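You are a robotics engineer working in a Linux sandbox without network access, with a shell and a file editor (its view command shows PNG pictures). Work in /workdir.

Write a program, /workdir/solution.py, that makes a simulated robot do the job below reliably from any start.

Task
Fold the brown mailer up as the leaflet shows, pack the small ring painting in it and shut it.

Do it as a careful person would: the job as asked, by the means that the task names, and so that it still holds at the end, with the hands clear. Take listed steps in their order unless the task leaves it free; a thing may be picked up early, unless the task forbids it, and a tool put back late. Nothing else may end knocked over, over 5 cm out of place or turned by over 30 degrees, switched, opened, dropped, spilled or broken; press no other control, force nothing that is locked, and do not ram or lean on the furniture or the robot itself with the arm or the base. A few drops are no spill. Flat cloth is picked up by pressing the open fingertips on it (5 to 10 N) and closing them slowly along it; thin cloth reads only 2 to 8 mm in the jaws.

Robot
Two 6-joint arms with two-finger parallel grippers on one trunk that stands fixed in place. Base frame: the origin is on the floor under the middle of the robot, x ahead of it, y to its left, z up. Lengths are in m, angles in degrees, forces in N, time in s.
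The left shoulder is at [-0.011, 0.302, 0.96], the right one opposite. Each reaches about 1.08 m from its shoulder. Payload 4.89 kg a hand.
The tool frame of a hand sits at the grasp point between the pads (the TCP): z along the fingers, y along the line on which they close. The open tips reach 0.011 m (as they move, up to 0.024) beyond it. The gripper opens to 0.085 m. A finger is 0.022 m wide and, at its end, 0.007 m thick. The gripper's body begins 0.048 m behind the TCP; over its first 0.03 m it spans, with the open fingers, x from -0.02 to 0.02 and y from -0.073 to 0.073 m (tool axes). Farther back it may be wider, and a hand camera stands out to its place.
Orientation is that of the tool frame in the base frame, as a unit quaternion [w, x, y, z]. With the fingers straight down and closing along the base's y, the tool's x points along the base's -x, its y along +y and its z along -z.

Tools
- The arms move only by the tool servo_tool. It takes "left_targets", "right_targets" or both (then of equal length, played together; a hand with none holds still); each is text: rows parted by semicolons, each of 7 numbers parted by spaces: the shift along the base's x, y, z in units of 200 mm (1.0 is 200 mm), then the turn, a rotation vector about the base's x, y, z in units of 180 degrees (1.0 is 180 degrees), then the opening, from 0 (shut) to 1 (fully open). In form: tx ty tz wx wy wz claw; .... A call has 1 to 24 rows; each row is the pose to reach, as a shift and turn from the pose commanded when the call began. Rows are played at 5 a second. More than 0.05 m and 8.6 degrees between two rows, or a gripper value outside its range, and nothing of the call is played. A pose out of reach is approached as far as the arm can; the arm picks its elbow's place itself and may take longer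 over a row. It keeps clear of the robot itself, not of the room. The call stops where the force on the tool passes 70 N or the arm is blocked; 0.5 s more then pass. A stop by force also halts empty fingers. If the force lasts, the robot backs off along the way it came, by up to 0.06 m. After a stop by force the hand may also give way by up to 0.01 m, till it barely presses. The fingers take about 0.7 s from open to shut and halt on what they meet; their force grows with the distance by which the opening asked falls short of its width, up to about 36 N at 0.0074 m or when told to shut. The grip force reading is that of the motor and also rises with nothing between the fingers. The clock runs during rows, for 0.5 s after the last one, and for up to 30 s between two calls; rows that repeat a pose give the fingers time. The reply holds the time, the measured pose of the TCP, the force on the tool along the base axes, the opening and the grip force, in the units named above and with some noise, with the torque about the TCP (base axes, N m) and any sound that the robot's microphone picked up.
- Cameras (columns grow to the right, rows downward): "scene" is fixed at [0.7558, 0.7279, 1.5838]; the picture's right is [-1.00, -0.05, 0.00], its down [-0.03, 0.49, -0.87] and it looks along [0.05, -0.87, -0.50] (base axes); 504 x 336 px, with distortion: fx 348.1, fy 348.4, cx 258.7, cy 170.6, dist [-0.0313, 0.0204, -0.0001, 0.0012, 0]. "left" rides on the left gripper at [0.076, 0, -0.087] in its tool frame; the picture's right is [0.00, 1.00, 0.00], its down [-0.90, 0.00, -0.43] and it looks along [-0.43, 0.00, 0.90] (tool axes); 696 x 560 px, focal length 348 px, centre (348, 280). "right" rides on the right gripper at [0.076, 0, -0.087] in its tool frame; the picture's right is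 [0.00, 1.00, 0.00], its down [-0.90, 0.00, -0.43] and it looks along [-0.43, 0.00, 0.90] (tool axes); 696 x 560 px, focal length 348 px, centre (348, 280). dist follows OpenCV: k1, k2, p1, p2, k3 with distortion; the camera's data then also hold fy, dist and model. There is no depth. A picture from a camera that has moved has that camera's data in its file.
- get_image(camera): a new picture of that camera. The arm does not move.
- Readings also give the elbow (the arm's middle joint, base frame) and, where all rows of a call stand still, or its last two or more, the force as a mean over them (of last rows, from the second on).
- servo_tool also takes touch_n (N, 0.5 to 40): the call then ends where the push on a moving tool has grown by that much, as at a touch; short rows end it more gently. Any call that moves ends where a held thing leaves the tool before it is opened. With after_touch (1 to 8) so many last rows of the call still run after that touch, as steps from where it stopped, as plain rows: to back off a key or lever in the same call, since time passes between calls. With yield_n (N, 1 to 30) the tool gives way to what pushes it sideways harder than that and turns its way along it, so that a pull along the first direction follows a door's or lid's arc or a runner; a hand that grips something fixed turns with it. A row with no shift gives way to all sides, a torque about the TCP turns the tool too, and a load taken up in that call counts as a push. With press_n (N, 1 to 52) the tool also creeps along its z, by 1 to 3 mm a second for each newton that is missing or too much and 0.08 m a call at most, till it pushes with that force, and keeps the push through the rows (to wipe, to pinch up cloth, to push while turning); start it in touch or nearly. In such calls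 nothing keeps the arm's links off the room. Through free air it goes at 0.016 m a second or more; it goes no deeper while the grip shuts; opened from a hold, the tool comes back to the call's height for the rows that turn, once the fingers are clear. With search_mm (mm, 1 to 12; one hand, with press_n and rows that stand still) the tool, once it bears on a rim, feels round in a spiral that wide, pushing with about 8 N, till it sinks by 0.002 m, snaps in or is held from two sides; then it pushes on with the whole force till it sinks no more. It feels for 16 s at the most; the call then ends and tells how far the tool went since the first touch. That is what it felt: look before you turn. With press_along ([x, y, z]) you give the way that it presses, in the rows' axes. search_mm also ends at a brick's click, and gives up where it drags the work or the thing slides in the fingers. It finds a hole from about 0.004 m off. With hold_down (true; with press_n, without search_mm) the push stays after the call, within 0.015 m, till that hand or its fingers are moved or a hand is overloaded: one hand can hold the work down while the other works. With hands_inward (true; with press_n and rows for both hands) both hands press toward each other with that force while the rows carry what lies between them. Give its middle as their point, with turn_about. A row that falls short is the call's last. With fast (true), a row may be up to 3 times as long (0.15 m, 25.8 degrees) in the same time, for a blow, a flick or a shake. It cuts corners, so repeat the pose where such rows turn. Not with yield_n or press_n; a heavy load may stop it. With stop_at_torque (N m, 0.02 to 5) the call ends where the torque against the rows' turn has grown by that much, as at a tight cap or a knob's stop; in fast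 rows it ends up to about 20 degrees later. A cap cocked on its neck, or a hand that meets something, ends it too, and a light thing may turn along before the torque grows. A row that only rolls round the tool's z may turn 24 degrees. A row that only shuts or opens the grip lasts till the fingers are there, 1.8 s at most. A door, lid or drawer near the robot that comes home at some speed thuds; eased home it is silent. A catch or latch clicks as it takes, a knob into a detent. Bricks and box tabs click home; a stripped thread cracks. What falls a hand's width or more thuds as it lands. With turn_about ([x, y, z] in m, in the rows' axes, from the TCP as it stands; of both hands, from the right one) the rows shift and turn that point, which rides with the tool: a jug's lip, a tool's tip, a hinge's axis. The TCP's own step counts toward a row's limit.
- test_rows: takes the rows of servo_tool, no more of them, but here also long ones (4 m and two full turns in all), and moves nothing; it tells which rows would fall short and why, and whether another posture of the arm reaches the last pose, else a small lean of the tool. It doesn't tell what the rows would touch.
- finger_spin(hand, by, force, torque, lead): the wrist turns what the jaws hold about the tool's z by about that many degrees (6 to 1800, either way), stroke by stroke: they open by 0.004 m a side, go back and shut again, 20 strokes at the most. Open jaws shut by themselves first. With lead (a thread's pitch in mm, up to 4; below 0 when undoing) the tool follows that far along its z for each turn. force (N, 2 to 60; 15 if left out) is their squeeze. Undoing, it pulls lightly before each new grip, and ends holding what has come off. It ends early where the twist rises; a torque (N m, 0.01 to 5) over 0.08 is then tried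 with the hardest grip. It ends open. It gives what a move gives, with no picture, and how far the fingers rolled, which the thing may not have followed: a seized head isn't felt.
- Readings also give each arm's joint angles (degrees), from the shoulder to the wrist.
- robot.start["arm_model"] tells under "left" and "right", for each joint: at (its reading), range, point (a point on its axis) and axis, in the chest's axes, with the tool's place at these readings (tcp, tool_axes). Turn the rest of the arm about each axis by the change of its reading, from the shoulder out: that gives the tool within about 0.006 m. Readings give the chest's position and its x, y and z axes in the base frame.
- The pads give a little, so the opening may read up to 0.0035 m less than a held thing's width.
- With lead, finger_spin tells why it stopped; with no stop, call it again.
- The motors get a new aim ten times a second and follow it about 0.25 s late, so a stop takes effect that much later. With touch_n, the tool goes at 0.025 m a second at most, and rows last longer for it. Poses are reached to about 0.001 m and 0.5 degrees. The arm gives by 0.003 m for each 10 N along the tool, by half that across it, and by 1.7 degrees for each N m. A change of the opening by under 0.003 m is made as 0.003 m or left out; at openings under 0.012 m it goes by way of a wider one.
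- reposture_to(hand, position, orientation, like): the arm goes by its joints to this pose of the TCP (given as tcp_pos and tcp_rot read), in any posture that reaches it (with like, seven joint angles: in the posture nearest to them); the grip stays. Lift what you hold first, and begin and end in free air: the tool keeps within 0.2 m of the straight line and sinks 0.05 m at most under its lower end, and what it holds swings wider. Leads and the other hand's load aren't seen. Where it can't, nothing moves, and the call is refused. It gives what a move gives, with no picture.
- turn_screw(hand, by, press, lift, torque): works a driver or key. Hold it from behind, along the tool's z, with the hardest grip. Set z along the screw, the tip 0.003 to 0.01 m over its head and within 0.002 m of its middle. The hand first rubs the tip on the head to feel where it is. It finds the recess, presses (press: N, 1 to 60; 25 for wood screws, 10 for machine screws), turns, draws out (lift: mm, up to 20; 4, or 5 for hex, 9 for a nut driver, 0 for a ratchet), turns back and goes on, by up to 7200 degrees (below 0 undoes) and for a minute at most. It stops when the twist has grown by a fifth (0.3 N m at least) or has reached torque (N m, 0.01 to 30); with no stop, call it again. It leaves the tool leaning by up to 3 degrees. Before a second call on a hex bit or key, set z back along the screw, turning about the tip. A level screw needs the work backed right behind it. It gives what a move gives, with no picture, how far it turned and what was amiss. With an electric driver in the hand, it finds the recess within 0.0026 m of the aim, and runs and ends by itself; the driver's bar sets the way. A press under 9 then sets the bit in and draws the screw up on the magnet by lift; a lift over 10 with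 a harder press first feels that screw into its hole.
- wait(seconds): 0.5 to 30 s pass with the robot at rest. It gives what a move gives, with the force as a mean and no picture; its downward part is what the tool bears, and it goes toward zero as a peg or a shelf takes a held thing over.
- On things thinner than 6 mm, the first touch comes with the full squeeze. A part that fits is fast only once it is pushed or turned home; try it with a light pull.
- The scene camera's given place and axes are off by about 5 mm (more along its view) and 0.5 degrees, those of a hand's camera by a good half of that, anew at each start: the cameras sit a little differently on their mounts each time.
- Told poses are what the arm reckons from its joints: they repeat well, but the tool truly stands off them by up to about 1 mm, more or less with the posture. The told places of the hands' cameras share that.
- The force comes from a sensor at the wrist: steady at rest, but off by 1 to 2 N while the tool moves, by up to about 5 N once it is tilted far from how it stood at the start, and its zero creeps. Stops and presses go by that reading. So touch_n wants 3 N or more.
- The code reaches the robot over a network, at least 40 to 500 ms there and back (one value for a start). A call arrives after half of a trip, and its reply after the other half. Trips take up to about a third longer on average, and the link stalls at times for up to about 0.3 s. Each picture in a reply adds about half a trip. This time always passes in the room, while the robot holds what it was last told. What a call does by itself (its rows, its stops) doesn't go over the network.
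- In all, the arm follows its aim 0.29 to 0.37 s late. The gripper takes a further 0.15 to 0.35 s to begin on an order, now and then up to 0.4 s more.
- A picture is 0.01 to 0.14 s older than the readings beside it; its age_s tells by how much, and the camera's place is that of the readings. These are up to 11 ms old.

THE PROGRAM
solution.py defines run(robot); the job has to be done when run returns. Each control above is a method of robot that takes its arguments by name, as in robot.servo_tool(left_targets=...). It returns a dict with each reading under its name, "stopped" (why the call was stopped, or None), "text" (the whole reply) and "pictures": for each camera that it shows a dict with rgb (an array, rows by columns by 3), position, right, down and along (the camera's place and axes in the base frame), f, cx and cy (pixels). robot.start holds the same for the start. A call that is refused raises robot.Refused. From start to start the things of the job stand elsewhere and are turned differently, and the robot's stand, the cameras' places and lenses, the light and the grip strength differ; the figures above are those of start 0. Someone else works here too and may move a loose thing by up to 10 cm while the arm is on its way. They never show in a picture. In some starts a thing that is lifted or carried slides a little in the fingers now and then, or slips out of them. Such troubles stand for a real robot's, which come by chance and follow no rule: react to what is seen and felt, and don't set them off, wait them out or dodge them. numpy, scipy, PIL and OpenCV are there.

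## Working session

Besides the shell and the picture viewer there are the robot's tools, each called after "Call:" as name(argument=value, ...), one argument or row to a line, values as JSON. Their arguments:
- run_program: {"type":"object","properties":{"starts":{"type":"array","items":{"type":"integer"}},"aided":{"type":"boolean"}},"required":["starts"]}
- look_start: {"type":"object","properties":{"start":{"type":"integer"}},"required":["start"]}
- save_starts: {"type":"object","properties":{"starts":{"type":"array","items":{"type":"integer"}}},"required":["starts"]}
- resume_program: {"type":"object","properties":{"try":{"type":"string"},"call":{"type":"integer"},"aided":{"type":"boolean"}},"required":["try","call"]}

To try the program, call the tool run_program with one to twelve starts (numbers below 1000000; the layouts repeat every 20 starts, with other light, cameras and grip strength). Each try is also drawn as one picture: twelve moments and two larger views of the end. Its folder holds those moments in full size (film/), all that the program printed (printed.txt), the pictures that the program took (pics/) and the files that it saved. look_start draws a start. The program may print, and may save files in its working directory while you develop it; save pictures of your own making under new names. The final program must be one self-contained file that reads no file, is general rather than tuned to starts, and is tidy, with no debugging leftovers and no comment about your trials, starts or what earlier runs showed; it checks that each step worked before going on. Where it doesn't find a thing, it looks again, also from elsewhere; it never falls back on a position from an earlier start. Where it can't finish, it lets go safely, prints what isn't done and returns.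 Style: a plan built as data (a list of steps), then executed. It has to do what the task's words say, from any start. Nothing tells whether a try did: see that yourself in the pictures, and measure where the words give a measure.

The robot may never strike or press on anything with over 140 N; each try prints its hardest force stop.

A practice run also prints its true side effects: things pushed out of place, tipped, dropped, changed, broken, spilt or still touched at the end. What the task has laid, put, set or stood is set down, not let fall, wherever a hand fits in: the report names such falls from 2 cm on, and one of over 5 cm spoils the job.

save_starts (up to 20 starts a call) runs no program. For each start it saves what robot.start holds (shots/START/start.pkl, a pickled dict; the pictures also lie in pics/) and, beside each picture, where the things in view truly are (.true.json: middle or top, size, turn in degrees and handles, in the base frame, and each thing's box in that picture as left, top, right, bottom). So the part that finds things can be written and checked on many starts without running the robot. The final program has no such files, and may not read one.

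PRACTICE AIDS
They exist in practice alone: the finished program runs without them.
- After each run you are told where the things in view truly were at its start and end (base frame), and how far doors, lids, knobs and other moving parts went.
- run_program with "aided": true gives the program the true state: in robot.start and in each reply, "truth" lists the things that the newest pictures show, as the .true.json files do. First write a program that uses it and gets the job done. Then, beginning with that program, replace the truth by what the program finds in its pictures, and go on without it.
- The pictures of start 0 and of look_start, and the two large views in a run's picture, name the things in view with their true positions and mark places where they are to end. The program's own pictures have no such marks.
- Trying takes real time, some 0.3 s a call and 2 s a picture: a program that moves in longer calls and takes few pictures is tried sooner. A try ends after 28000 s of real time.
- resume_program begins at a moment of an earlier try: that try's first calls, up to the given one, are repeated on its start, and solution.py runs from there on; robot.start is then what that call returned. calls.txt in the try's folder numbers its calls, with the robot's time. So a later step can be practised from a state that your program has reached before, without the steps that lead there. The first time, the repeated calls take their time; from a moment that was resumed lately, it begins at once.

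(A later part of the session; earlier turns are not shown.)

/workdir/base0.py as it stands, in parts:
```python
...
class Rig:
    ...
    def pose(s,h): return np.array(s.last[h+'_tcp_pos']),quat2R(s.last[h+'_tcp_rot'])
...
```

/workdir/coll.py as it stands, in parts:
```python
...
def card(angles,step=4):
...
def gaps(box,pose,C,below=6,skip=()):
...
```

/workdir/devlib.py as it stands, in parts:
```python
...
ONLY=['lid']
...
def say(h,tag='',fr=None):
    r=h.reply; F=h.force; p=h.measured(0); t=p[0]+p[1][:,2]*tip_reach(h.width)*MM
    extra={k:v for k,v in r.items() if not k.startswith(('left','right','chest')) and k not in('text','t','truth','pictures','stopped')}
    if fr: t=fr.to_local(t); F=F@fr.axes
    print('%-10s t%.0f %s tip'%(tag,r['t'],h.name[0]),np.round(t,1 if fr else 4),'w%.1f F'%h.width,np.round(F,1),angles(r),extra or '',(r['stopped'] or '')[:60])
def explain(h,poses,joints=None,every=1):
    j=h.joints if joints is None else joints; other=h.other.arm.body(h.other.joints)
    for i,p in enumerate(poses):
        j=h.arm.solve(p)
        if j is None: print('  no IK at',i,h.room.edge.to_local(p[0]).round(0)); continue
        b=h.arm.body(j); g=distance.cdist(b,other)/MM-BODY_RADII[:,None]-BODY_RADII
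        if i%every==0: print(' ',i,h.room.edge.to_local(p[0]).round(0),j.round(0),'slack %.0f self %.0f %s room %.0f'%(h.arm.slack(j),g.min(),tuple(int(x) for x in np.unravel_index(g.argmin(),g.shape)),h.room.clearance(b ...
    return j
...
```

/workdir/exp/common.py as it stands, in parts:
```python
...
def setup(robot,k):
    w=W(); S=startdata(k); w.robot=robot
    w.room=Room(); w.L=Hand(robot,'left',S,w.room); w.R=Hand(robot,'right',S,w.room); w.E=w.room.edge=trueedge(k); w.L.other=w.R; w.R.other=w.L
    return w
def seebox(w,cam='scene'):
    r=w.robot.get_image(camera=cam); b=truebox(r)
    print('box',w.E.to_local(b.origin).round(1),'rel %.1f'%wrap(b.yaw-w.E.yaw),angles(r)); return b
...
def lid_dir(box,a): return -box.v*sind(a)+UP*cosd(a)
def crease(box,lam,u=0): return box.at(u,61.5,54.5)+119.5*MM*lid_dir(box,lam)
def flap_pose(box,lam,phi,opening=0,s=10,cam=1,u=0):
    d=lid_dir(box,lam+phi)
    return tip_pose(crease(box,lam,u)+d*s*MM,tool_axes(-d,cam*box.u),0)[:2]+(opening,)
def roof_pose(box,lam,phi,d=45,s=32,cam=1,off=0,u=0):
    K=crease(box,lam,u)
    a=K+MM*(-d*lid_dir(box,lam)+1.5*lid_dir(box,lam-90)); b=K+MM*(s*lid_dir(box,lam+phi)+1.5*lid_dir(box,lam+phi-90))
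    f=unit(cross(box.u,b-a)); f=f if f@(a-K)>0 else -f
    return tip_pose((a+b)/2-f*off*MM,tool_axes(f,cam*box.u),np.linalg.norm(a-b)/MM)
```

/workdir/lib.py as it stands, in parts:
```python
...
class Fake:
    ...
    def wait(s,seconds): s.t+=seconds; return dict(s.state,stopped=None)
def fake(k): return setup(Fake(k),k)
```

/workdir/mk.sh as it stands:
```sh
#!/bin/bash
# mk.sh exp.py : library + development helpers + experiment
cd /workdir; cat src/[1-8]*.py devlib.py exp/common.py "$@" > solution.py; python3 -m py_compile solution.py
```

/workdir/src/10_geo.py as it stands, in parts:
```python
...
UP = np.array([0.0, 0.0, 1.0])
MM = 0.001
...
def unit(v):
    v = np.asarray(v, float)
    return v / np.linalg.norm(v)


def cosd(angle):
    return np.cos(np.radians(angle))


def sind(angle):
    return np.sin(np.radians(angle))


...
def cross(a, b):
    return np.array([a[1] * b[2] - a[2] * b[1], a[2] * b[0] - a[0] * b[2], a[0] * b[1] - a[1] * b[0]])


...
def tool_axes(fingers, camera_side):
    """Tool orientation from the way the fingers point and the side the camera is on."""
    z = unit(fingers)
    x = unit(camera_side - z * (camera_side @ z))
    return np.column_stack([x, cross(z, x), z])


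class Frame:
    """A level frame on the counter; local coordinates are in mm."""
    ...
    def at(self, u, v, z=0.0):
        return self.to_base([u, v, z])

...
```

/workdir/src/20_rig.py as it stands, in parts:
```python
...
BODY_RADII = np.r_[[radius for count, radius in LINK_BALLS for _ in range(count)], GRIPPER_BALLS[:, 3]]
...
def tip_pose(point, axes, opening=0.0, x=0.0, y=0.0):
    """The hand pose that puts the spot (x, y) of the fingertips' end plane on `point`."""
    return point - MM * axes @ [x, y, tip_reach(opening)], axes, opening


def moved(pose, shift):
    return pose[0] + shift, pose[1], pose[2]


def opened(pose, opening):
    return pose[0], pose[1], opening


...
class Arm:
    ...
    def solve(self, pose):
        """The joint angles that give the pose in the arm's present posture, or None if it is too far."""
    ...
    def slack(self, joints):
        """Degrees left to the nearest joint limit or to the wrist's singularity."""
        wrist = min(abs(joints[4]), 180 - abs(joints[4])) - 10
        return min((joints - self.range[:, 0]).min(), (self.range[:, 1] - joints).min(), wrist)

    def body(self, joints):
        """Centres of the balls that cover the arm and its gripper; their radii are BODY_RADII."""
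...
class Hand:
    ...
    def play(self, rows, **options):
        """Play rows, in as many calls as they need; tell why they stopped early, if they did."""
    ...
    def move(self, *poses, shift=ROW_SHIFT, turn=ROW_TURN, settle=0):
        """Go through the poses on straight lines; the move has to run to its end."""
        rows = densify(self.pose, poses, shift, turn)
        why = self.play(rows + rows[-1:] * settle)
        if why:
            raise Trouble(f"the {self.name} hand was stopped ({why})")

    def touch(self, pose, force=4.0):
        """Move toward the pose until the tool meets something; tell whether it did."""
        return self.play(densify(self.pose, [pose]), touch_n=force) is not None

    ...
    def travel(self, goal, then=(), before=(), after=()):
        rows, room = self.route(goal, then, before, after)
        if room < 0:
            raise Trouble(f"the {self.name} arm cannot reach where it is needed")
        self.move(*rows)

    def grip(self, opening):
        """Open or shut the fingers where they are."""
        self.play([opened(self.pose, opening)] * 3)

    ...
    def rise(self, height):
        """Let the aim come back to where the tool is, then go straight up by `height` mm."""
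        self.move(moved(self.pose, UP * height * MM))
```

```bash
cd /workdir && cat >> exp/common.py <<'EOF'
def tray_hold_pose(box,opening,back=0,u=-45,lean=50,z=36):
    f=-UP*cosd(lean)+box.u*sind(lean)
    return tip_pose(box.at(u,-61.5,z)-f*back*MM,tool_axes(f,-box.u),0)[:2]+(opening,)
EOF
cat > exp/t8.py <<'EOF'
from coll import *
w=fake(2); E=w.E; R=w.R; L=w.L
box=Frame(E.at(71.5,95.3),E.yaw+59.7)
done={'front':90,'back':90}
for s in (1,-1): done.update({('front ear',s):90,('back ear',s):90,('outer',s):90,('top',s):90,('inner',s):90,('wing',s):83})
for u,lean,z in ((-45,50,38),(-50,45,38),(-55,40,36),(-50,55,42),(-60,30,34)):
  for o in (0,24):
    p=tray_hold_pose(box,o,0,u,lean,z); j=L.arm.solve(p); print(u,lean,z,o,None if j is None else (j.round(0),round(L.arm.slack(j))))
    if j is None: continue
    for lam,phi in ((0,0),(30,53),(45,38),(55,28),(45,85)):
        q=flap_pose(box,lam,phi) if lam+phi<90 else roof_pose(box,lam,phi)
        g=distance.cdist(L.arm.body(j),R.arm.body(R.arm.solve(q)))/MM-BODY_RADII[:,None]-BODY_RADII
        print('   ',lam,phi,round(g.min()),gaps(box,p,card({**done,'lid':lam,'flap':phi}),skip=('front',)))
EOF
./py exp/t8.py
```

```text
-45 50 38 0 (array([ 34.,  37.,  91., 170.,  59., -30.]), 49)
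    0 0 154 ['front ear-1/kn2 -3', 'outer-1/kn2 -3', 'top-1/kn2 -5', 'inner-1/kn2 -2']
    30 53 71 ['front ear-1/kn2 -3', 'outer-1/kn2 -3', 'top-1/kn2 -5', 'inner-1/kn2 -2', 'wing-1/kn3 -1']
    45 38 67 ['front ear-1/kn2 -3', 'outer-1/kn2 -3', 'top-1/kn2 -5', 'inner-1/kn2 -2', 'wing-1/kn3 -10']
    55 28 69 ['front ear-1/kn2 -3', 'outer-1/kn2 -3', 'top-1/kn2 -5', 'inner-1/kn2 -2', 'wing-1/kn3 -9']
    45 85 99 ['front ear-1/kn2 -3', 'outer-1/kn2 -3', 'top-1/kn2 -5', 'inner-1/kn2 -2', 'wing-1/kn3 -10']
-45 50 38 24 (array([ 34.,  37.,  91., 170.,  59., -30.]), 49)
    0 0 154 ['front ear-1/kn2 -3', 'outer-1/kn2 -3', 'top-1/kn2 -5', 'inner-1/kn2 -2']
    30 53 71 ['front ear-1/kn2 -3', 'outer-1/kn2 -3', 'top-1/kn2 -5', 'inner-1/kn2 -2', 'wing-1/kn3 -6']
    45 38 67 ['front ear-1/kn2 -3', 'outer-1/kn2 -3', 'top-1/kn2 -5', 'inner-1/kn2 -2', 'wing-1/kn3 -10']
    55 28 69 ['lid/kn3 4', 'front ear-1/kn2 -3', 'outer-1/kn2 -3', 'top-1/kn2 -5', 'inner-1/kn2 -2', 'wing-1/kn3 -9']
    45 85 99 ['front ear-1/kn2 -3', 'outer-1/kn2 -3', 'top-1/kn2 -5', 'inner-1/kn2 -2', 'wing-1/kn3 -10']
-50 45 38 0 (array([ 34.,  36.,  90., 162.,  62., -32.]), 52)
    0 0 144 ['front ear-1/kn1 2', 'outer-1/kn2 -2', 'top-1/kn1 -2', 'inner-1/kn1 -2']
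    30 53 69 ['front ear-1/kn1 2', 'outer-1/kn2 -2', 'top-1/kn1 -2', 'inner-1/kn1 -2', 'wing-1/kn3 -2']
    45 38 67 ['front ear-1/kn1 2', 'outer-1/kn2 -2', 'top-1/kn1 -2', 'inner-1/kn1 -2', 'wing-1/kn3 -9']
    55 28 69 ['lid/palm 3', 'front ear-1/kn1 2', 'outer-1/kn2 -2', 'top-1/kn1 -2', 'inner-1/kn1 -2', 'wing-1/kn2 -8']
    45 85 93 ['front ear-1/kn1 2', 'outer-1/kn2 -2', 'top-1/kn1 -2', 'inner-1/kn1 -2', 'wing-1/kn3 -9']
-50 45 38 24 (array([ 34.,  36.,  90., 162.,  62., -32.]), 52)
    0 0 144 ['front ear-1/kn1 2', 'outer-1/kn2 -2', 'top-1/kn1 -2', 'inner-1/kn1 -2']
    30 53 69 ['front ear-1/kn1 2', 'outer-1/kn2 -2', 'top-1/kn1 -2', 'inner-1/kn1 -2', 'wing-1/kn3 -6']
    45 38 67 ['front ear-1/kn1 2', 'outer-1/kn2 -2', 'top-1/kn1 -2', 'inner-1/kn1 -2', 'wing-1/kn3 -9']
    55 28 69 ['lid/kn3 2', 'front ear-1/kn1 2', 'outer-1/kn2 -2', 'top-1/kn1 -2', 'inner-1/kn1 -2', 'wing-1/kn2 -8']
    45 85 93 ['front ear-1/kn1 2', 'outer-1/kn2 -2', 'top-1/kn1 -2', 'inner-1/kn1 -2', 'wing-1/kn3 -9']
-55 40 36 0 (array([ 35.,  35.,  88., 155.,  65., -34.]), 55)
    0 0 136 ['front ear-1/kn1 -0', 'outer-1/kn1 1', 'top-1/kn1 -3', 'inner-1/kn1 -2']
    30 53 68 ['front ear-1/kn1 -0', 'outer-1/kn1 1', 'top-1/kn1 -3', 'inner-1/kn1 -2', 'wing-1/kn3 -3']
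    45 38 66 ['front ear-1/kn1 -0', 'outer-1/kn1 1', 'top-1/kn1 -3', 'inner-1/kn1 -2', 'wing-1/kn3 -9']
    55 28 68 ['lid/palm 1', 'front ear-1/kn1 -0', 'outer-1/kn1 1', 'top-1/kn1 -3', 'inner-1/kn1 -2', 'wing-1/kn2 -8']
    45 85 88 ['flap/palm 4', 'front ear-1/kn1 -0', 'outer-1/kn1 1', 'top-1/kn1 -3', 'inner-1/kn1 -2', 'wing-1/kn3 -9']
-55 40 36 24 (array([ 35.,  35.,  88., 155.,  65., -34.]), 55)
    0 0 136 ['front ear-1/kn1 0', 'outer-1/kn1 1', 'top-1/kn1 -2', 'inner-1/kn1 -2']
    30 53 68 ['front ear-1/kn1 0', 'outer-1/kn1 1', 'top-1/kn1 -2', 'inner-1/kn1 -2', 'wing-1/kn3 -7']
    45 38 66 ['front ear-1/kn1 0', 'outer-1/kn1 1', 'top-1/kn1 -2', 'inner-1/kn1 -2', 'wing-1/kn3 -9']
    55 28 68 ['lid/palm 1', 'front ear-1/kn1 0', 'outer-1/kn1 1', 'top-1/kn1 -2', 'inner-1/kn1 -2', 'wing-1/kn2 -8']
    45 85 88 ['flap/palm 4', 'front ear-1/kn1 0', 'outer-1/kn1 1', 'top-1/kn1 -2', 'inner-1/kn1 -2', 'wing-1/kn3 -9']
-50 55 42 0 (array([ 32.,  38.,  94., 178.,  56., -29.]), 46)
    0 0 166 ['front ear-1/kn1 -2', 'outer-1/kn2 -2', 'top-1/kn1 -4', 'inner-1/kn1 -4']
    30 53 80 ['front ear-1/kn1 -2', 'outer-1/kn2 -2', 'top-1/kn1 -4', 'inner-1/kn1 -4', 'wing-1/kn3 2']
    45 38 77 ['front ear-1/kn1 -2', 'outer-1/kn2 -2', 'top-1/kn1 -4', 'inner-1/kn1 -4', 'wing-1/kn3 -3']
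    55 28 78 ['front ear-1/kn1 -2', 'outer-1/kn2 -2', 'top-1/kn1 -4', 'inner-1/kn1 -4', 'wing-1/kn2 -8']
    45 85 111 ['front ear-1/kn1 -2', 'outer-1/kn2 -2', 'top-1/kn1 -4', 'inner-1/kn1 -4', 'wing-1/kn3 -3']
-50 55 42 24 (array([ 32.,  38.,  94., 178.,  56., -29.]), 46)
    0 0 166 ['front ear-1/kn1 -1', 'outer-1/kn2 -2', 'top-1/kn1 -4', 'inner-1/kn1 -4']
    30 53 80 ['front ear-1/kn1 -1', 'outer-1/kn2 -2', 'top-1/kn1 -4', 'inner-1/kn1 -4', 'wing-1/kn3 -3']
    45 38 77 ['front ear-1/kn1 -1', 'outer-1/kn2 -2', 'top-1/kn1 -4', 'inner-1/kn1 -4', 'wing-1/kn2 -6']
    55 28 78 ['front ear-1/kn1 -1', 'outer-1/kn2 -2', 'top-1/kn1 -4', 'inner-1/kn1 -4', 'wing-1/kn2 -8']
    45 85 111 ['front ear-1/kn1 -1', 'outer-1/kn2 -2', 'top-1/kn1 -4', 'inner-1/kn1 -4', 'wing-1/kn2 -6']
-60 30 34 0 (array([ 37.,  35.,  81., 140.,  72., -35.]), 62)
    0 0 114 ['front ear-1/kn1 2', 'outer-1/kn1 2', 'top-1/kn1 -0', 'inner-1/holder 0']
    30 53 60 ['flap/box2 1', 'front ear-1/kn1 2', 'outer-1/kn1 2', 'top-1/kn1 -0', 'inner-1/holder 0', 'wing-1/kn4 -6']
    45 38 59 ['lid/kn4 1', 'flap/palm 6', 'front ear-1/kn1 2', 'outer-1/kn1 2', 'top-1/kn1 -0', 'inner-1/holder 0', 'wing-1/kn3 -11']
    55 28 60 ['lid/palm -6', 'flap/palm -3', 'front ear-1/kn1 2', 'outer-1/kn1 2', 'top-1/kn1 -0', 'inner-1/holder 0', 'wing-1/kn3 -11']
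    45 85 72 ['lid/kn4 1', 'flap/palm -4', 'front ear-1/kn1 2', 'outer-1/kn1 2', 'top-1/kn1 -0', 'inner-1/holder 0', 'wing-1/kn3 -11']
-60 30 34 24 (array([ 37.,  35.,  81., 140.,  72., -35.]), 62)
    0 0 114 ['front ear-1/kn1 3', 'outer-1/kn1 2', 'top-1/kn1 0', 'inner-1/holder 0']
    30 53 60 ['flap/box2 1', 'front ear-1/kn1 3', 'outer-1/kn1 2', 'top-1/kn1 0', 'inner-1/holder 0', 'wing-1/kn3 -8']
    45 38 59 ['lid/kn4 -0', 'flap/palm 6', 'front ear-1/kn1 3', 'outer-1/kn1 2', 'top-1/kn1 0', 'inner-1/holder 0', 'wing-1/kn3 -11']
    55 28 60 ['lid/palm -6', 'flap/palm -3', 'front ear-1/kn1 3', 'outer-1/kn1 2', 'top-1/kn1 0', 'inner-1/holder 0', 'wing-1/kn3 -11']
    45 85 72 ['lid/kn4 -0', 'flap/palm -4', 'front ear-1/kn1 3', 'outer-1/kn1 2', 'top-1/kn1 0', 'inner-1/holder 0', 'wing-1/kn3 -11']
```

```bash
cd /workdir && cat > exp/e36.py <<'EOF'
def run(robot):
    w=setup(robot,2); E=w.E; L=w.L; R=w.R; ONLY[:]=['lid','flap']
    L.pose=opened(L.pose,0); R.pose=opened(R.pose,40)
    box=seebox(w,'right')
    L.move(moved(L.pose,-box.u*0.12)); L.rise(60)
    Fp=lambda *a,**k: flap_pose(box,*a,**k)
    R.travel(Fp(0,0,36,s=70),after=[Fp(0,0,36)]); R.grip(0); say(R,'flap held',box)
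    R.play([R.pose]*4,press_n=9,press_along=[0,0,-1]); say(R,'pressed',box)
    off=R.pose[0]-Fp(0,0)[0]
    P=[moved(Fp(-14*min(1,1.5*t),100*t),off) for t in np.linspace(0,1,15)[1:]]
    R.play(P+P[-1:]*6,press_n=9,press_along=[0,0,-1]); say(R,'flap',box); seebox(w,'left')
    off=R.pose[0]-Fp(-14,100)[0]; print(off)
    for lam in (10,25,35,45,55):
        R.move(moved(Fp(lam,min(80,83-lam)),off-lid_dir(box,lam)*lam/55*2*MM),shift=0.015); say(R,'lid',box)
    robot.wait(seconds=1); seebox(w,'left')
    R.move(moved(Fp(40,42),off),moved(Fp(28,50),off),shift=0.015); say(R,'back',box); R.grip(30); say(R,'open',box)
    R.move(Fp(28,48,30,s=70)); seebox(w,'left')
EOF
./mk.sh exp/e36.py
```

```text
(no output)
```

Call:
resume_program(
  try="052_start2",
  call=226,
  aided=true,
)

```text
start 2: the program ran to its end; ended at 471 s after 19 calls; force stops 0; side effects: none; picture: runs/054_start2/film.png
truly, at the start (base frame, m): brown mailer middle [0.745, -0.301, 0.913], turned -132.0 degrees; small ring painting middle [0.99, -0.064, 0.967], turned -8.0 degrees; brown mailer inside top [0.748, -0.304, 0.914], turned -132.0 degrees; brown mailer right front ear middle [0.602, -0.329, 0.913], turned to -0.0 degrees (shut 90.0, open 0.0); brown mailer right inner wall middle [0.625, -0.434, 0.913], turned to 0.0 degrees (shut 90.0, open 0.0); brown mailer right wall top middle [0.645, -0.412, 0.913], turned to -0.0 degrees (shut 90.0, open 0.0); brown mailer right outer wall middle [0.665, -0.39, 0.913], turned to -0.0 degrees (shut 90.0, open 0.0)
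truly, at the end (base frame, m): brown mailer middle [0.694, -0.257, 0.912], turned -76.0 degrees; small ring painting middle [0.679, -0.261, 0.922], turned 104.0 degrees; brown mailer inside top [0.698, -0.256, 0.914], turned -76.0 degrees; brown mailer tuck flap middle [0.682, -0.261, 1.085], turned to 27.5 degrees (shut 90.0, open 0.0); brown mailer front wall middle [0.634, -0.273, 0.939], turned to 90.0 degrees (shut 90.0, open 0.0); brown mailer lid middle [0.726, -0.249, 1.019], turned to 26.1 degrees (shut 90.0, open 0.0); brown mailer left lid wing middle [0.688, -0.172, 1.012], turned to 82.7 degrees (shut 90.0, open 0.0); brown mailer right lid wing middle [0.73, -0.335, 1.012], turned to 83.9 degrees (shut 90.0, open 0.0); brown mailer right front ear middle [0.683, -0.353, 0.938], turned to 89.5 degrees (shut 90.0, open 0.0); brown mailer left wall top middle [0.672, -0.17, 0.965], turned to 94.1 degrees (shut 90.0, open 0.0); brown mailer right wall top middle [0.716, -0.345, 0.966], turned to 88.9 degrees (shut 90.0, open 0.0); brown mailer left inner wall middle [0.673, -0.174, 0.939], turned to 85.1 degrees (shut 90.0, open 0.0); brown mailer right inner wall middle [0.715, -0.341, 0.94], turned to 90.3 degrees (shut 90.0, open 0.0); brown mailer left outer wall middle [0.671, -0.167, 0.939], turned to 89.5 degrees (shut 90.0, open 0.0); brown mailer right outer wall middle [0.717, -0.348, 0.939], turned to 89.5 degrees (shut 90.0, open 0.0); brown mailer back wall middle [0.753, -0.242, 0.939], turned to 91.1 degrees (shut 90.0, open 0.0)
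truly, parts that move: brown mailer right front ear turns from 90 (shut) to 0 (open) degrees: -0 at the start, -0 to 89.5 on the way, 89.5 at the end; brown mailer right inner wall turns from 90 (shut) to 0 (open) degrees: 0 at the start, 0 to 90.3 on the way, 90.3 at the end; brown mailer right wall top turns from 90 (shut) to 0 (open) degrees: -0 at the start, -0 to 88.9 on the way, 88.9 at the end; brown mailer right outer wall turns from 90 (shut) to 0 (open) degrees: -0 at the start, -0 to 89.5 on the way, 89.5 at the end; brown mailer left lid wing turns from 90 (shut) to 0 (open) degrees: 82.7 at the start, 82.7 to 87.5 on the way, 82.7 at the end; brown mailer tuck flap turns from 90 (shut) to 0 (open) degrees: 0.4 at the start, 0.3 to 71.5 on the way, 27.5 at the end; brown mailer left wall top turns from 90 (shut) to 0 (open) degrees: 94.2 at the start, 94.1 to 94.2 on the way, 94.1 at the end; brown mailer left outer wall turns from 90 (shut) to 0 (open) degrees: 89.5 at the start, 89.5 to 89.5 on the way, 89.5 at the end
box [71.5 95.3  0. ] rel 59.7 L lid wing 83, R lid wing 84 ([0.638, -0.27, 0.912], -76.0, 0)
flap held  t450 r tip [ -0.6  62.2 183.7] w3.0 F [ 0.8 -0.4  0.3] L lid wing 83, R lid wing 84 ([0.638, -0.27, 0.913], -76.0, 0)  
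pressed    t451 r tip [ -0.6  62.3 183.7] w3.0 F [ 1.  -0.6  7.6] L lid wing 83, R lid wing 84 ([0.638, -0.27, 0.913], -76.0, 0)  
flap       t456 r tip [ -0.   81.  172.6] w3.0 F [-0.5 -2.   3.7] L lid wing 83, lid 12, R lid wing 84, tuck flap 72 ([0.697, -0.256, 0.913], -76.0, 0)  
box [ 19.6 126.1   0. ] rel 59.6 L lid wing 83, lid 12, R lid wing 84, tuck flap 72 ([0.697, -0.256, 0.913], -76.0, 0)
[0.0004 0.0001 0.0016]
lid        t458 r tip [ -0.6  30.8 174.3] w3.0 F [ 0.1 -0.8  4.1] L lid wing 83, lid 23, R lid wing 84, tuck flap 49 ([0.695, -0.256, 0.923], -76.0, 10)  
lid        t460 r tip [ -0.3   2.  165.5] w3.0 F [-0.2 -0.7  4.6] L lid wing 83, lid 31, R lid wing 84, tuck flap 36 ([0.693, -0.257, 0.928], -76.0, 15)  
lid        t461 r tip [ -0.5 -15.9 155. ] w3.0 F [-0.4 -0.7  4.8] L lid wing 84, lid 38, R lid wing 85, tuck flap 26 ([0.692, -0.258, 0.932], -76.0, 18)  
lid        t462 r tip [ -0.5 -31.3 140.9] w3.0 F [-0.5 -0.7  4.4] L lid wing 86, lid 45, R lid wing 87, tuck flap 16 ([0.691, -0.258, 0.935], -76.0, 22)  
lid        t464 r tip [ -1.1 -44.5 127.2] w3.0 F [ 0.8 -1.3  4.2] L lid wing 88, lid 51, R lid wing 88, tuck flap 6 ([0.689, -0.258, 0.939], -76.0, 26) {'the right forearm leant on something, up to 23 N': ''} 
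box [ 26.9 121.8   0. ] rel 59.4 L lid wing 88, lid 51, R lid wing 88, tuck flap 6 ([0.689, -0.258, 0.938], -76.0, 25)
back       t468 r tip [  0.2  -4.2 162.9] w3.0 F [ 0.1 -1.9  2.5] L lid wing 83, lid 34, R lid wing 84, tuck flap 28 ([0.692, -0.258, 0.929], -76.0, 16) {'the right forearm leant on something, up to 27 N': ''} 
open       t470 r tip [  0.2  -5.1 163.5] w30.0 F [-0.6 -2.1  2. ] L lid wing 83, lid 26, R lid wing 84, tuck flap 28 ([0.694, -0.257, 0.912], -76.0, 0)  
box [ 22.6 125.2   0. ] rel 59.7 L lid wing 83, lid 26, R lid wing 84, tuck flap 28 ([0.694, -0.257, 0.912], -76.0, 0)
```

```bash
cd /workdir && cat > exp/e36.py <<'EOF'
def run(robot):
    w=setup(robot,2); E=w.E; L=w.L; R=w.R; ONLY[:]=['lid','flap']
    L.pose=opened(L.pose,0); R.pose=opened(R.pose,40)
    box=seebox(w,'right')
    L.move(moved(L.pose,-box.u*0.05))
    Fp=lambda *a,**k: flap_pose(box,*a,**k)
    T=lambda o,back=0: tray_hold_pose(box,o,back,-42,30,33)
    R.travel(Fp(0,0,36,s=70))
    L.travel(T(24,60),before=[moved(L.pose,-box.v*0.1)],after=[T(24)]); L.grip(0); say(L,'tray held',box)
    R.move(Fp(0,0,36)); R.grip(0); say(R,'flap held',box)
    P=[Fp(-18*min(1,1.5*t),104*t) for t in np.linspace(0,1,15)[1:]]; explain(R,P[-3:])
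    R.move(*P,settle=6); say(R,'flap',box); seebox(w,'left')
    R.move(Fp(-9,80),Fp(0,58)); say(R,'back',box); R.grip(30); say(R,'open',box)
    R.move(Fp(0,58,30,s=70)); L.grip(24); L.move(T(24,60)); L.move(moved(L.pose,-box.u*0.1)); seebox(w,'left')
EOF
./mk.sh exp/e36.py
```

```text
(no output)
```

Call:
resume_program(
  try="052_start2",
  call=226,
  aided=true,
)

```text
start 2: the program ran to its end; ended at 472 s after 16 calls; force stops 0; side effects: none; picture: runs/055_start2/film.png
truly, at the start (base frame, m): brown mailer middle [0.745, -0.301, 0.913], turned -132.0 degrees; small ring painting middle [0.99, -0.064, 0.967], turned -8.0 degrees; brown mailer inside top [0.748, -0.304, 0.914], turned -132.0 degrees; brown mailer right front ear middle [0.602, -0.329, 0.913], turned to -0.0 degrees (shut 90.0, open 0.0); brown mailer right inner wall middle [0.625, -0.434, 0.913], turned to 0.0 degrees (shut 90.0, open 0.0); brown mailer right wall top middle [0.645, -0.412, 0.913], turned to -0.0 degrees (shut 90.0, open 0.0); brown mailer right outer wall middle [0.665, -0.39, 0.913], turned to -0.0 degrees (shut 90.0, open 0.0)
truly, at the end (base frame, m): brown mailer middle [0.638, -0.271, 0.912], turned -76.0 degrees; small ring painting middle [0.65, -0.268, 0.922], turned 104.0 degrees; brown mailer inside top [0.642, -0.27, 0.914], turned -76.0 degrees; brown mailer tuck flap middle [0.681, -0.26, 1.099], turned to 54.5 degrees (shut 90.0, open 0.0); brown mailer left wall top middle [0.616, -0.183, 0.965], turned to 94.1 degrees (shut 90.0, open 0.0); brown mailer left front ear middle [0.583, -0.192, 0.938], turned to 89.5 degrees (shut 90.0, open 0.0); brown mailer left outer wall middle [0.615, -0.18, 0.939], turned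 to 89.5 degrees (shut 90.0, open 0.0); brown mailer lid middle [0.698, -0.255, 1.025], turned to 0.3 degrees (shut 90.0, open 0.0); brown mailer left inner wall middle [0.617, -0.187, 0.939], turned to 85.1 degrees (shut 90.0, open 0.0); brown mailer left lid wing middle [0.659, -0.178, 1.027], turned to 82.7 degrees (shut 90.0, open 0.0); brown mailer right lid wing middle [0.7, -0.342, 1.027], turned to 83.8 degrees (shut 90.0, open 0.0); brown mailer right wall top middle [0.66, -0.358, 0.966], turned to 88.9 degrees (shut 90.0, open 0.0); brown mailer front wall middle [0.578, -0.286, 0.939], turned to 90.0 degrees (shut 90.0, open 0.0); brown mailer back wall middle [0.698, -0.256, 0.939], turned to 89.4 degrees (shut 90.0, open 0.0); brown mailer right inner wall middle [0.659, -0.354, 0.94], turned to 90.3 degrees (shut 90.0, open 0.0); brown mailer right front ear middle [0.627, -0.366, 0.938], turned to 89.5 degrees (shut 90.0, open 0.0)
truly, parts that move: brown mailer right front ear turns from 90 (shut) to 0 (open) degrees: -0 at the start, -0 to 89.5 on the way, 89.5 at the end; brown mailer right inner wall turns from 90 (shut) to 0 (open) degrees: 0 at the start, 0 to 90.3 on the way, 90.3 at the end; brown mailer right wall top turns from 90 (shut) to 0 (open) degrees: -0 at the start, -0 to 88.9 on the way, 88.9 at the end; brown mailer right outer wall turns from 90 (shut) to 0 (open) degrees: -0 at the start, -0 to 89.5 on the way, 89.5 at the end; brown mailer left lid wing turns from 90 (shut) to 0 (open) degrees: 82.7 at the start, 82.7 to 82.7 on the way, 82.7 at the end; brown mailer tuck flap turns from 90 (shut) to 0 (open) degrees: 0.4 at the start, -0 to 101.6 on the way, 54.5 at the end; brown mailer left wall top turns from 90 (shut) to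 0 (open) degrees: 94.2 at the start, 94.1 to 94.2 on the way, 94.1 at the end; brown mailer left outer wall turns from 90 (shut) to 0 (open) degrees: 89.5 at the start, 89.5 to 89.5 on the way, 89.5 at the end
box [71.5 95.3  0. ] rel 59.7 L lid wing 83, R lid wing 84 ([0.638, -0.27, 0.912], -76.0, 0)
tray held  t452 l tip [-42.  -61.4  32.6] w3.0 F [-0.3 -1.4  0.8] L lid wing 83, R lid wing 84 ([0.638, -0.271, 0.913], -76.0, 0)  
flap held  t456 r tip [  0.   61.5 184.6] w3.0 F [ 0.9 -0.6 -0.2] L lid wing 83, R lid wing 84 ([0.638, -0.271, 0.913], -76.0, 0)  
  0 [ 14. 129. 179.] [ -3.  16. 122. 209.  73. -96.] slack 42 self 34 (22, 22) room 113
  1 [ 15. 128. 175.] [ -4.  21. 123. 223.  72. -94.] slack 41 self 28 (22, 22) room 75
  2 [ 16. 128. 171.] [ -4.  27. 123. 236.  72. -91.] slack 37 self 19 (21, 27) room 38
flap       t461 r tip [ -0.6  88.1 170.2] w3.0 F [ 0.2 -3.7  5.8] L lid wing 83, lid -11, R lid wing 84, tuck flap 102 ([0.639, -0.27, 0.913], -76.0, 0)  
box [70.7 95.9  0. ] rel 59.6 L lid wing 83, lid -11, R lid wing 84, tuck flap 102 ([0.639, -0.27, 0.913], -76.0, 0)
back       t463 r tip [ -0.6  53.3 180. ] w3.0 F [-0.9 -1.4  3.9] L lid wing 83, R lid wing 84, tuck flap 59 ([0.638, -0.271, 0.913], -76.0, 0)  
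open       t465 r tip [ -0.5  52.8 179.6] w30.0 F [-0.9 -1.4  2. ] L lid wing 83, R lid wing 84, tuck flap 54 ([0.638, -0.271, 0.913], -76.0, 0)  
box [71.9 95.5  0. ] rel 59.6 L lid wing 83, R lid wing 84, tuck flap 54 ([0.638, -0.271, 0.912], -76.0, 0)
```

```bash
cd /workdir && cat >> exp/common.py <<'EOF'
def front_pose(box,lam,phi,pitch,opening,s=34,cam=1,off=0):
    b=crease(box,lam)+MM*(s*lid_dir(box,lam+phi)+(1.5+off)*lid_dir(box,lam+phi-90))
    f=-UP*sind(pitch)-box.v*cosd(pitch); fw=unit(cross(f,box.u)); fw=fw if fw@box.v<0 else -fw
    return tip_pose(b-fw*opening/2*MM,tool_axes(f,cam*box.u),opening)
EOF
cat > exp/e37.py <<'EOF'
def run(robot):
    w=setup(robot,2); E=w.E; L=w.L; R=w.R; ONLY[:]=['lid','flap']
    L.pose=opened(L.pose,24); R.pose=opened(R.pose,30)
    box=seebox(w,'left')
    A=[front_pose(box,0,55,66,70,off=25),front_pose(box,0,55,66,70,off=2),front_pose(box,15,58,62,70)]
    B=[roof_pose(box,l,p,s=34) for l,p in ((30,63),(38,73),(45,85),(52,97),(58,108),(63,110),(67,110),(72,106))]
    explain(R,A+B)
    R.travel(A[0],before=[moved(R.pose,UP*0.06)],after=A[1:2]); say(R,'at',box)
    for p in A[2:]+B:
        R.move(p,shift=0.012,settle=1); say(R,'roof',box)
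    seebox(w,'left'); seebox(w,'right')
EOF
./mk.sh exp/e37.py; tail -1 runs/055_start2/calls.txt
```

```text
242 471.3 s get_image
```

Call:
resume_program(
  try="055_start2",
  call=242,
  aided=true,
)

```text
start 2: the program ran to its end; ended at 492 s after 13 calls; force stops 0; side effects: art box lid is still touched; art box flap is still touched; picture: runs/056_start2/film.png
truly, at the start (base frame, m): brown mailer middle [0.745, -0.301, 0.913], turned -132.0 degrees; small ring painting middle [0.99, -0.064, 0.967], turned -8.0 degrees; brown mailer inside top [0.748, -0.304, 0.914], turned -132.0 degrees; brown mailer right front ear middle [0.602, -0.329, 0.913], turned to -0.0 degrees (shut 90.0, open 0.0); brown mailer right inner wall middle [0.625, -0.434, 0.913], turned to 0.0 degrees (shut 90.0, open 0.0); brown mailer right wall top middle [0.645, -0.412, 0.913], turned to -0.0 degrees (shut 90.0, open 0.0); brown mailer right outer wall middle [0.665, -0.39, 0.913], turned to -0.0 degrees (shut 90.0, open 0.0)
truly, at the end (base frame, m): brown mailer middle [0.65, -0.268, 0.912], turned -76.0 degrees; brown mailer tuck flap middle [0.589, -0.284, 0.979], turned to 85.6 degrees (shut 90.0, open 0.0); brown mailer lid middle [0.653, -0.268, 0.983], turned to 71.4 degrees (shut 90.0, open 0.0); brown mailer front wall middle [0.59, -0.283, 0.939], turned to 90.0 degrees (shut 90.0, open 0.0); brown mailer left lid wing middle [0.625, -0.189, 0.965], turned to 88.2 degrees (shut 90.0, open 0.0); brown mailer right lid wing middle [0.666, -0.349, 0.965], turned to 88.2 degrees (shut 90.0, open 0.0); brown mailer left wall top middle [0.628, -0.181, 0.965], turned to 94.1 degrees (shut 90.0, open 0.0); brown mailer right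 wall top middle [0.672, -0.356, 0.966], turned to 88.9 degrees (shut 90.0, open 0.0); brown mailer right front ear middle [0.639, -0.364, 0.938], turned to 89.5 degrees (shut 90.0, open 0.0); brown mailer right inner wall middle [0.671, -0.352, 0.94], turned to 90.3 degrees (shut 90.0, open 0.0); brown mailer left outer wall middle [0.627, -0.178, 0.939], turned to 89.5 degrees (shut 90.0, open 0.0); brown mailer right outer wall middle [0.673, -0.359, 0.939], turned to 89.5 degrees (shut 90.0, open 0.0); brown mailer back wall middle [0.709, -0.253, 0.939], turned to 91.4 degrees (shut 90.0, open 0.0); side cupboard drawer middle [0.6, -0.513, 0.753], slid to 0.0 (shut 0.0, open 0.4)
truly, parts that move: brown mailer right front ear turns from 90 (shut) to 0 (open) degrees: -0 at the start, -0 to 89.5 on the way, 89.5 at the end; brown mailer right inner wall turns from 90 (shut) to 0 (open) degrees: 0 at the start, 0 to 90.3 on the way, 90.3 at the end; brown mailer right wall top turns from 90 (shut) to 0 (open) degrees: -0 at the start, -0 to 88.9 on the way, 88.9 at the end; brown mailer right outer wall turns from 90 (shut) to 0 (open) degrees: -0 at the start, -0 to 89.5 on the way, 89.5 at the end; brown mailer left lid wing turns from 90 (shut) to 0 (open) degrees: 82.7 at the start, 82.7 to 88.2 on the way, 88.2 at the end; brown mailer tuck flap turns from 90 (shut) to 0 (open) degrees: 0.4 at the start, -0 to 101.6 on the way, 85.6 at the end; brown mailer left wall top turns from 90 (shut) to 0 (open) degrees: 94.2 at the start, 94.1 to 94.2 on the way, 94.1 at the end; brown mailer left outer wall turns from 90 (shut) to 0 (open) degrees: 89.5 at the start, 89.5 to 89.5 on the way, 89.5 at the end
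 4.  36.  52.  55.  96. -99.] slack 50 self 177 (25, 26) room 156
  4 [ 78.  92. 143.] [   3.   25.   69.   74.   94. -100.] slack 67 self 169 (25, 26) room 160
  5 [ 87.  87. 132.] [   2.   17.   84.   91.   92. -102.] slack 73 self 162 (25, 25) room 162
  6 [ 93.  83. 121.] [   1.   10.   96.  108.   90. -103.] slack 68 self 155 (25, 25) room 157
  7 [ 97.  81. 111.] [  -0.    5.  106.  123.   87. -104.] slack 58 self 150 (22, 25) room 139
  8 [101.  78. 103.] [  -1.    3.  112.  132.   85. -105.] slack 52 self 148 (22, 25) room 125
  9 [104.  77.  96.] [  -2.    2.  117.  139.   84. -105.] slack 47 self 147 (22, 25) room 114
  10 [107.  75.  87.] [  -3.    1.  121.  146.   83. -105.] slack 43 self 147 (22, 25) room 101
at         t476 r tip [  0.1  67.5 182.6] w69.9 F [ 2.  -0.1 -0.2] L lid wing 83, R lid wing 84, tuck flap 54 ([0.638, -0.271, 0.912], -76.0, 0)  
roof       t478 r tip [  0.   29.1 165. ] w69.9 F [2.2 1.1 0.3] L lid wing 83, lid 11, R lid wing 84, tuck flap 62 ([0.638, -0.271, 0.913], -76.0, 0)  
roof       t480 r tip [ -0.   -2.6 140. ] w70.3 F [2.4 2.  1.4] L lid wing 83, lid 24, R lid wing 84, tuck flap 70 ([0.636, -0.271, 0.913], -76.0, 0)  
roof       t482 r tip [ -0.1 -13.9 126.7] w64.8 F [0.7 0.2 1.8] L lid wing 83, lid 33, R lid wing 84, tuck flap 79 ([0.635, -0.271, 0.912], -76.0, 0)  
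roof       t483 r tip [ -0.2 -20.4 114.7] w61.1 F [ 0.9 -0.8  2.2] L lid wing 85, lid 40, R lid wing 86, tuck flap 89 ([0.635, -0.271, 0.912], -76.0, 0)  
roof       t485 r tip [ -0.2 -24.1 102.3] w55.9 F [ 0.1 -2.3  2.2] L lid wing 87, lid 48, R lid wing 87, tuck flap 96 ([0.638, -0.271, 0.912], -76.0, 0)  
roof       t486 r tip [ -0.2 -26.2  91.5] w50.7 F [-0.3 -1.8  1.8] L lid wing 88, lid 56, R lid wing 88, tuck flap 100 ([0.641, -0.27, 0.912], -76.0, 0)  
roof       t488 r tip [ -0.3 -27.5  83.4] w49.6 F [ 0.7 -2.1  1.9] L lid wing 88, lid 62, R lid wing 88, tuck flap 95 ([0.646, -0.269, 0.912], -76.0, 0)  
roof       t490 r tip [ -0.4 -29.   77.1] w49.6 F [-0.7 -1.8  1.8] L lid wing 88, lid 66, R lid wing 88, tuck flap 92 ([0.648, -0.268, 0.912], -76.0, 0)  
roof       t491 r tip [  0.6 -31.6  69.2] w50.0 F [ 0.2 -0.8  1.7] L lid wing 88, lid 71, R lid wing 88, tuck flap 86 ([0.65, -0.268, 0.912], -76.0, 0)  
box [ 61.5 102.    0. ] rel 59.6 L lid wing 88, lid 71, R lid wing 88, tuck flap 86 ([0.65, -0.268, 0.912], -76.0, 0)
box [ 61.5 102.    0. ] rel 59.6 L lid wing 88, lid 71, R lid wing 88, tuck flap 86 ([0.65, -0.268, 0.912], -76.0, 0)
```

```bash
cd /workdir && cat > exp/e37.py <<'EOF'
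def run(robot):
    w=setup(robot,2); E=w.E; L=w.L; R=w.R; ONLY[:]=['lid','flap']
    L.pose=opened(L.pose,24); R.pose=opened(R.pose,30)
    box=seebox(w,'left')
    A=[front_pose(box,0,55,66,70,off=25),front_pose(box,0,55,66,70,off=2),front_pose(box,14,62,62,70)]
    B=[roof_pose(box,l,p,s=34) for l,p in ((22,75),(24,90),(25,105),(26,120),(28,138),(28,138),(45,132),(60,128),(68,126),(74,122))]
    explain(R,A+B)
    R.travel(A[0],before=[moved(R.pose,UP*0.06)],after=A[1:2]); say(R,'at',box)
    for p in A[2:]+B:
        R.move(p,shift=0.012,settle=1); say(R,'roof',box)
    seebox(w,'left'); seebox(w,'right')
EOF
./mk.sh exp/e37.py
```

```text
(no output)
```

Call:
resume_program(
  try="055_start2",
  call=242,
  aided=true,
)

```text
start 2: the program ran to its end; ended at 496 s after 15 calls; force stops 0; side effects: art box lid is still touched; art box flap is still touched; picture: runs/057_start2/film.png
truly, at the start (base frame, m): brown mailer middle [0.745, -0.301, 0.913], turned -132.0 degrees; small ring painting middle [0.99, -0.064, 0.967], turned -8.0 degrees; brown mailer inside top [0.748, -0.304, 0.914], turned -132.0 degrees; brown mailer right front ear middle [0.602, -0.329, 0.913], turned to -0.0 degrees (shut 90.0, open 0.0); brown mailer right inner wall middle [0.625, -0.434, 0.913], turned to 0.0 degrees (shut 90.0, open 0.0); brown mailer right wall top middle [0.645, -0.412, 0.913], turned to -0.0 degrees (shut 90.0, open 0.0); brown mailer right outer wall middle [0.665, -0.39, 0.913], turned to -0.0 degrees (shut 90.0, open 0.0)
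truly, at the end (base frame, m): brown mailer middle [0.63, -0.272, 0.912], turned -76.0 degrees; small ring painting middle [0.642, -0.269, 0.922], turned 104.0 degrees; brown mailer tuck flap middle [0.587, -0.283, 0.987], turned to 128.6 degrees (shut 90.0, open 0.0); brown mailer lid middle [0.634, -0.271, 0.987], turned to 67.2 degrees (shut 90.0, open 0.0); brown mailer front wall middle [0.571, -0.287, 0.939], turned to 90.0 degrees (shut 90.0, open 0.0); brown mailer right lid wing middle [0.646, -0.353, 0.97], turned to 88.0 degrees (shut 90.0, open 0.0); brown mailer left lid wing middle [0.606, -0.193, 0.97], turned to 88.0 degrees (shut 90.0, open 0.0); brown mailer right wall top middle [0.652, -0.36, 0.966], turned to 88.9 degrees (shut 90.0, open 0.0); brown mailer left wall top middle [0.608, -0.185, 0.965], turned to 94.1 degrees (shut 90.0, open 0.0); brown mailer right front ear middle [0.619, -0.368, 0.938], turned to 89.5 degrees (shut 90.0, open 0.0); brown mailer right inner wall middle [0.651, -0.356, 0.94], turned to 90.3 degrees (shut 90.0, open 0.0); brown mailer left inner wall middle [0.609, -0.188, 0.939], turned to 85.1 degrees (shut 90.0, open 0.0); brown mailer back wall middle [0.689, -0.257, 0.939], turned to 91.4 degrees (shut 90.0, open 0.0); brown mailer right outer wall middle [0.653, -0.363, 0.939], turned to 89.5 degrees (shut 90.0, open 0.0); brown mailer left outer wall middle [0.608, -0.181, 0.939], turned to 89.5 degrees (shut 90.0, open 0.0); side cupboard drawer middle [0.6, -0.513, 0.753], slid to 0.0 (shut 0.0, open 0.4)
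truly, parts that move: brown mailer right front ear turns from 90 (shut) to 0 (open) degrees: -0 at the start, -0 to 89.5 on the way, 89.5 at the end; brown mailer right inner wall turns from 90 (shut) to 0 (open) degrees: 0 at the start, 0 to 90.3 on the way, 90.3 at the end; brown mailer right wall top turns from 90 (shut) to 0 (open) degrees: -0 at the start, -0 to 88.9 on the way, 88.9 at the end; brown mailer right outer wall turns from 90 (shut) to 0 (open) degrees: -0 at the start, -0 to 89.5 on the way, 89.5 at the end; brown mailer tuck flap turns from 90 (shut) to 0 (open) degrees: 54.5 at the start, 54.5 to 137.4 on the way, 128.6 at the end; brown mailer left wall top turns from 90 (shut) to 0 (open) degrees: 94.1 at the start, 94.1 to 94.1 on the way, 94.1 at the end; brown mailer left front ear turns from 90 (shut) to 0 (open) degrees: 89.5 at the start, 89.5 to 89.5 on the way, 89.5 at the end; brown mailer left outer wall turns from 90 (shut) to 0 (open) degrees: 89.5 at the start, 89.5 to 89.5 on the way, 89.5 at the end
2. -101.] slack 72 self 174 (25, 26) room 175
  9 [ 81.  90. 130.] [   1.   10.   96.  110.   89. -103.] slack 68 self 157 (25, 25) room 164
  10 [ 96.  81. 108.] [  -1.    3.  112.  134.   85. -105.] slack 52 self 148 (22, 25) room 128
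  11 [102.  78.  95.] [  -3.    1.  120.  147.   83. -105.] slack 44 self 147 (22, 25) room 106
  12 [106.  75.  84.] [  -4.    1.  126.  157.   81. -105.] slack 38 self 148 (22, 27) room 90
at         t476 r tip [  0.6  68.  182.6] w69.9 F [ 2.2 -0.  -0.6] L lid wing 83, R lid wing 84, tuck flap 54 ([0.638, -0.271, 0.912], -76.0, 0)  
roof       t478 r tip [ -0.2  31.1 164.4] w69.9 F [2.  0.9 0.5] L lid wing 83, lid 11, R lid wing 84, tuck flap 63 ([0.638, -0.271, 0.912], -76.0, 0)  
roof       t480 r tip [ -0.    9.4 144.3] w65.1 F [2.5 0.7 1.6] L lid wing 83, lid 18, R lid wing 84, tuck flap 75 ([0.638, -0.271, 0.913], -76.0, 0)  
roof       t482 r tip [ -0.4   7.  138.4] w58.8 F [2.4 0.4 2.3] L lid wing 83, lid 20, R lid wing 84, tuck flap 89 ([0.637, -0.271, 0.912], -76.0, 0)  
roof       t483 r tip [  0.2   7.3 134.7] w51.1 F [ 1.2 -0.6  3.1] L lid wing 83, lid 21, R lid wing 84, tuck flap 103 ([0.637, -0.271, 0.912], -76.0, 0)  
roof       t485 r tip [  0.4   9.4 130.4] w44.0 F [ 1.5 -1.3  3.9] L lid wing 83, lid 22, R lid wing 84, tuck flap 117 ([0.637, -0.271, 0.912], -76.0, 0)  
roof       t487 r tip [  0.5  11.6 126.6] w34.4 F [ 3.1 -0.5  3.2] L lid wing 83, lid 22, R lid wing 84, tuck flap 134 ([0.636, -0.272, 0.912], -76.0, 0)  
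roof       t488 r tip [ -0.1  11.7 126.2] w34.0 F [1.5 0.1 2.3] L lid wing 83, lid 18, R lid wing 84, tuck flap 137 ([0.63, -0.272, 0.912], -76.0, 0)  
roof       t490 r tip [ -0.5  -8.6 108.7] w38.1 F [0.3 1.1 1.8] L lid wing 83, lid 35, R lid wing 84, tuck flap 135 ([0.629, -0.272, 0.912], -76.0, 0)  
roof       t492 r tip [ -0.4 -20.5  88.6] w38.5 F [0.2 0.9 2.8] L lid wing 88, lid 51, R lid wing 88, tuck flap 136 ([0.629, -0.272, 0.912], -76.0, 0)  
roof       t494 r tip [ -0.4 -24.8  77.5] w38.5 F [-0.3 -1.6  4.8] L lid wing 88, lid 61, R lid wing 88, tuck flap 136 ([0.629, -0.272, 0.912], -76.0, 0)  
roof       t495 r tip [ -0.6 -28.2  67.5] w44.0 F [-1.9 -2.3  4.5] L lid wing 88, lid 67, R lid wing 88, tuck flap 129 ([0.63, -0.272, 0.912], -76.0, 0)  
box [78.3 91.1  0. ] rel 59.5 L lid wing 88, lid 67, R lid wing 88, tuck flap 129 ([0.63, -0.272, 0.912], -76.0, 0)
box [78.3 91.1  0. ] rel 59.5 L lid wing 88, lid 67, R lid wing 88, tuck flap 129 ([0.63, -0.272, 0.912], -76.0, 0)
```

```bash
cd /workdir && cat >> exp/common.py <<'EOF'
def rear_pose(box,lam,pitch,opening,d=46,cam=1,off=0):
    a=crease(box,lam)+MM*(-d*lid_dir(box,lam)+(1.5+off)*lid_dir(box,lam-90))
    f=-UP*sind(pitch)-box.v*cosd(pitch); fw=unit(cross(f,box.u)); fw=fw if fw@box.v<0 else -fw
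    return tip_pose(a+fw*opening/2*MM,tool_axes(f,cam*box.u),opening)
EOF
cat > exp/e37.py <<'EOF'
def run(robot):
    w=setup(robot,2); E=w.E; L=w.L; R=w.R; ONLY[:]=['lid','flap']
    L.pose=opened(L.pose,24); R.pose=opened(R.pose,30)
    box=seebox(w,'left')
    A=[front_pose(box,0,55,66,70,28,off=25),front_pose(box,0,55,66,70,28,off=2),front_pose(box,14,62,62,70,28)]
    B=[roof_pose(box,l,p,d=46,s=28) for l,p in ((22,75),(24,90),(25,105),(26,122),(45,122),(65,122),(77,120))]
    C=[rear_pose(box,77,98,54),rear_pose(box,77,90,70)]
    R.travel(A[0],before=[moved(R.pose,UP*0.06)],after=A[1:2]); say(R,'at',box)
    for p in A[2:]+B+C:
        R.move(p,shift=0.012,settle=1); say(R,'roof',box)
    R.touch(rear_pose(box,90,90,70,off=-4),8); say(R,'touch',box)
    R.play([R.pose]*5,press_n=15); say(R,'press',box)
    R.rise(8); say(R,'up',box); R.rise(60); say(R,'up',box); robot.wait(seconds=3)
    seebox(w,'left'); seebox(w,'right')
EOF
./mk.sh exp/e37.py
```

```text
(no output)
```

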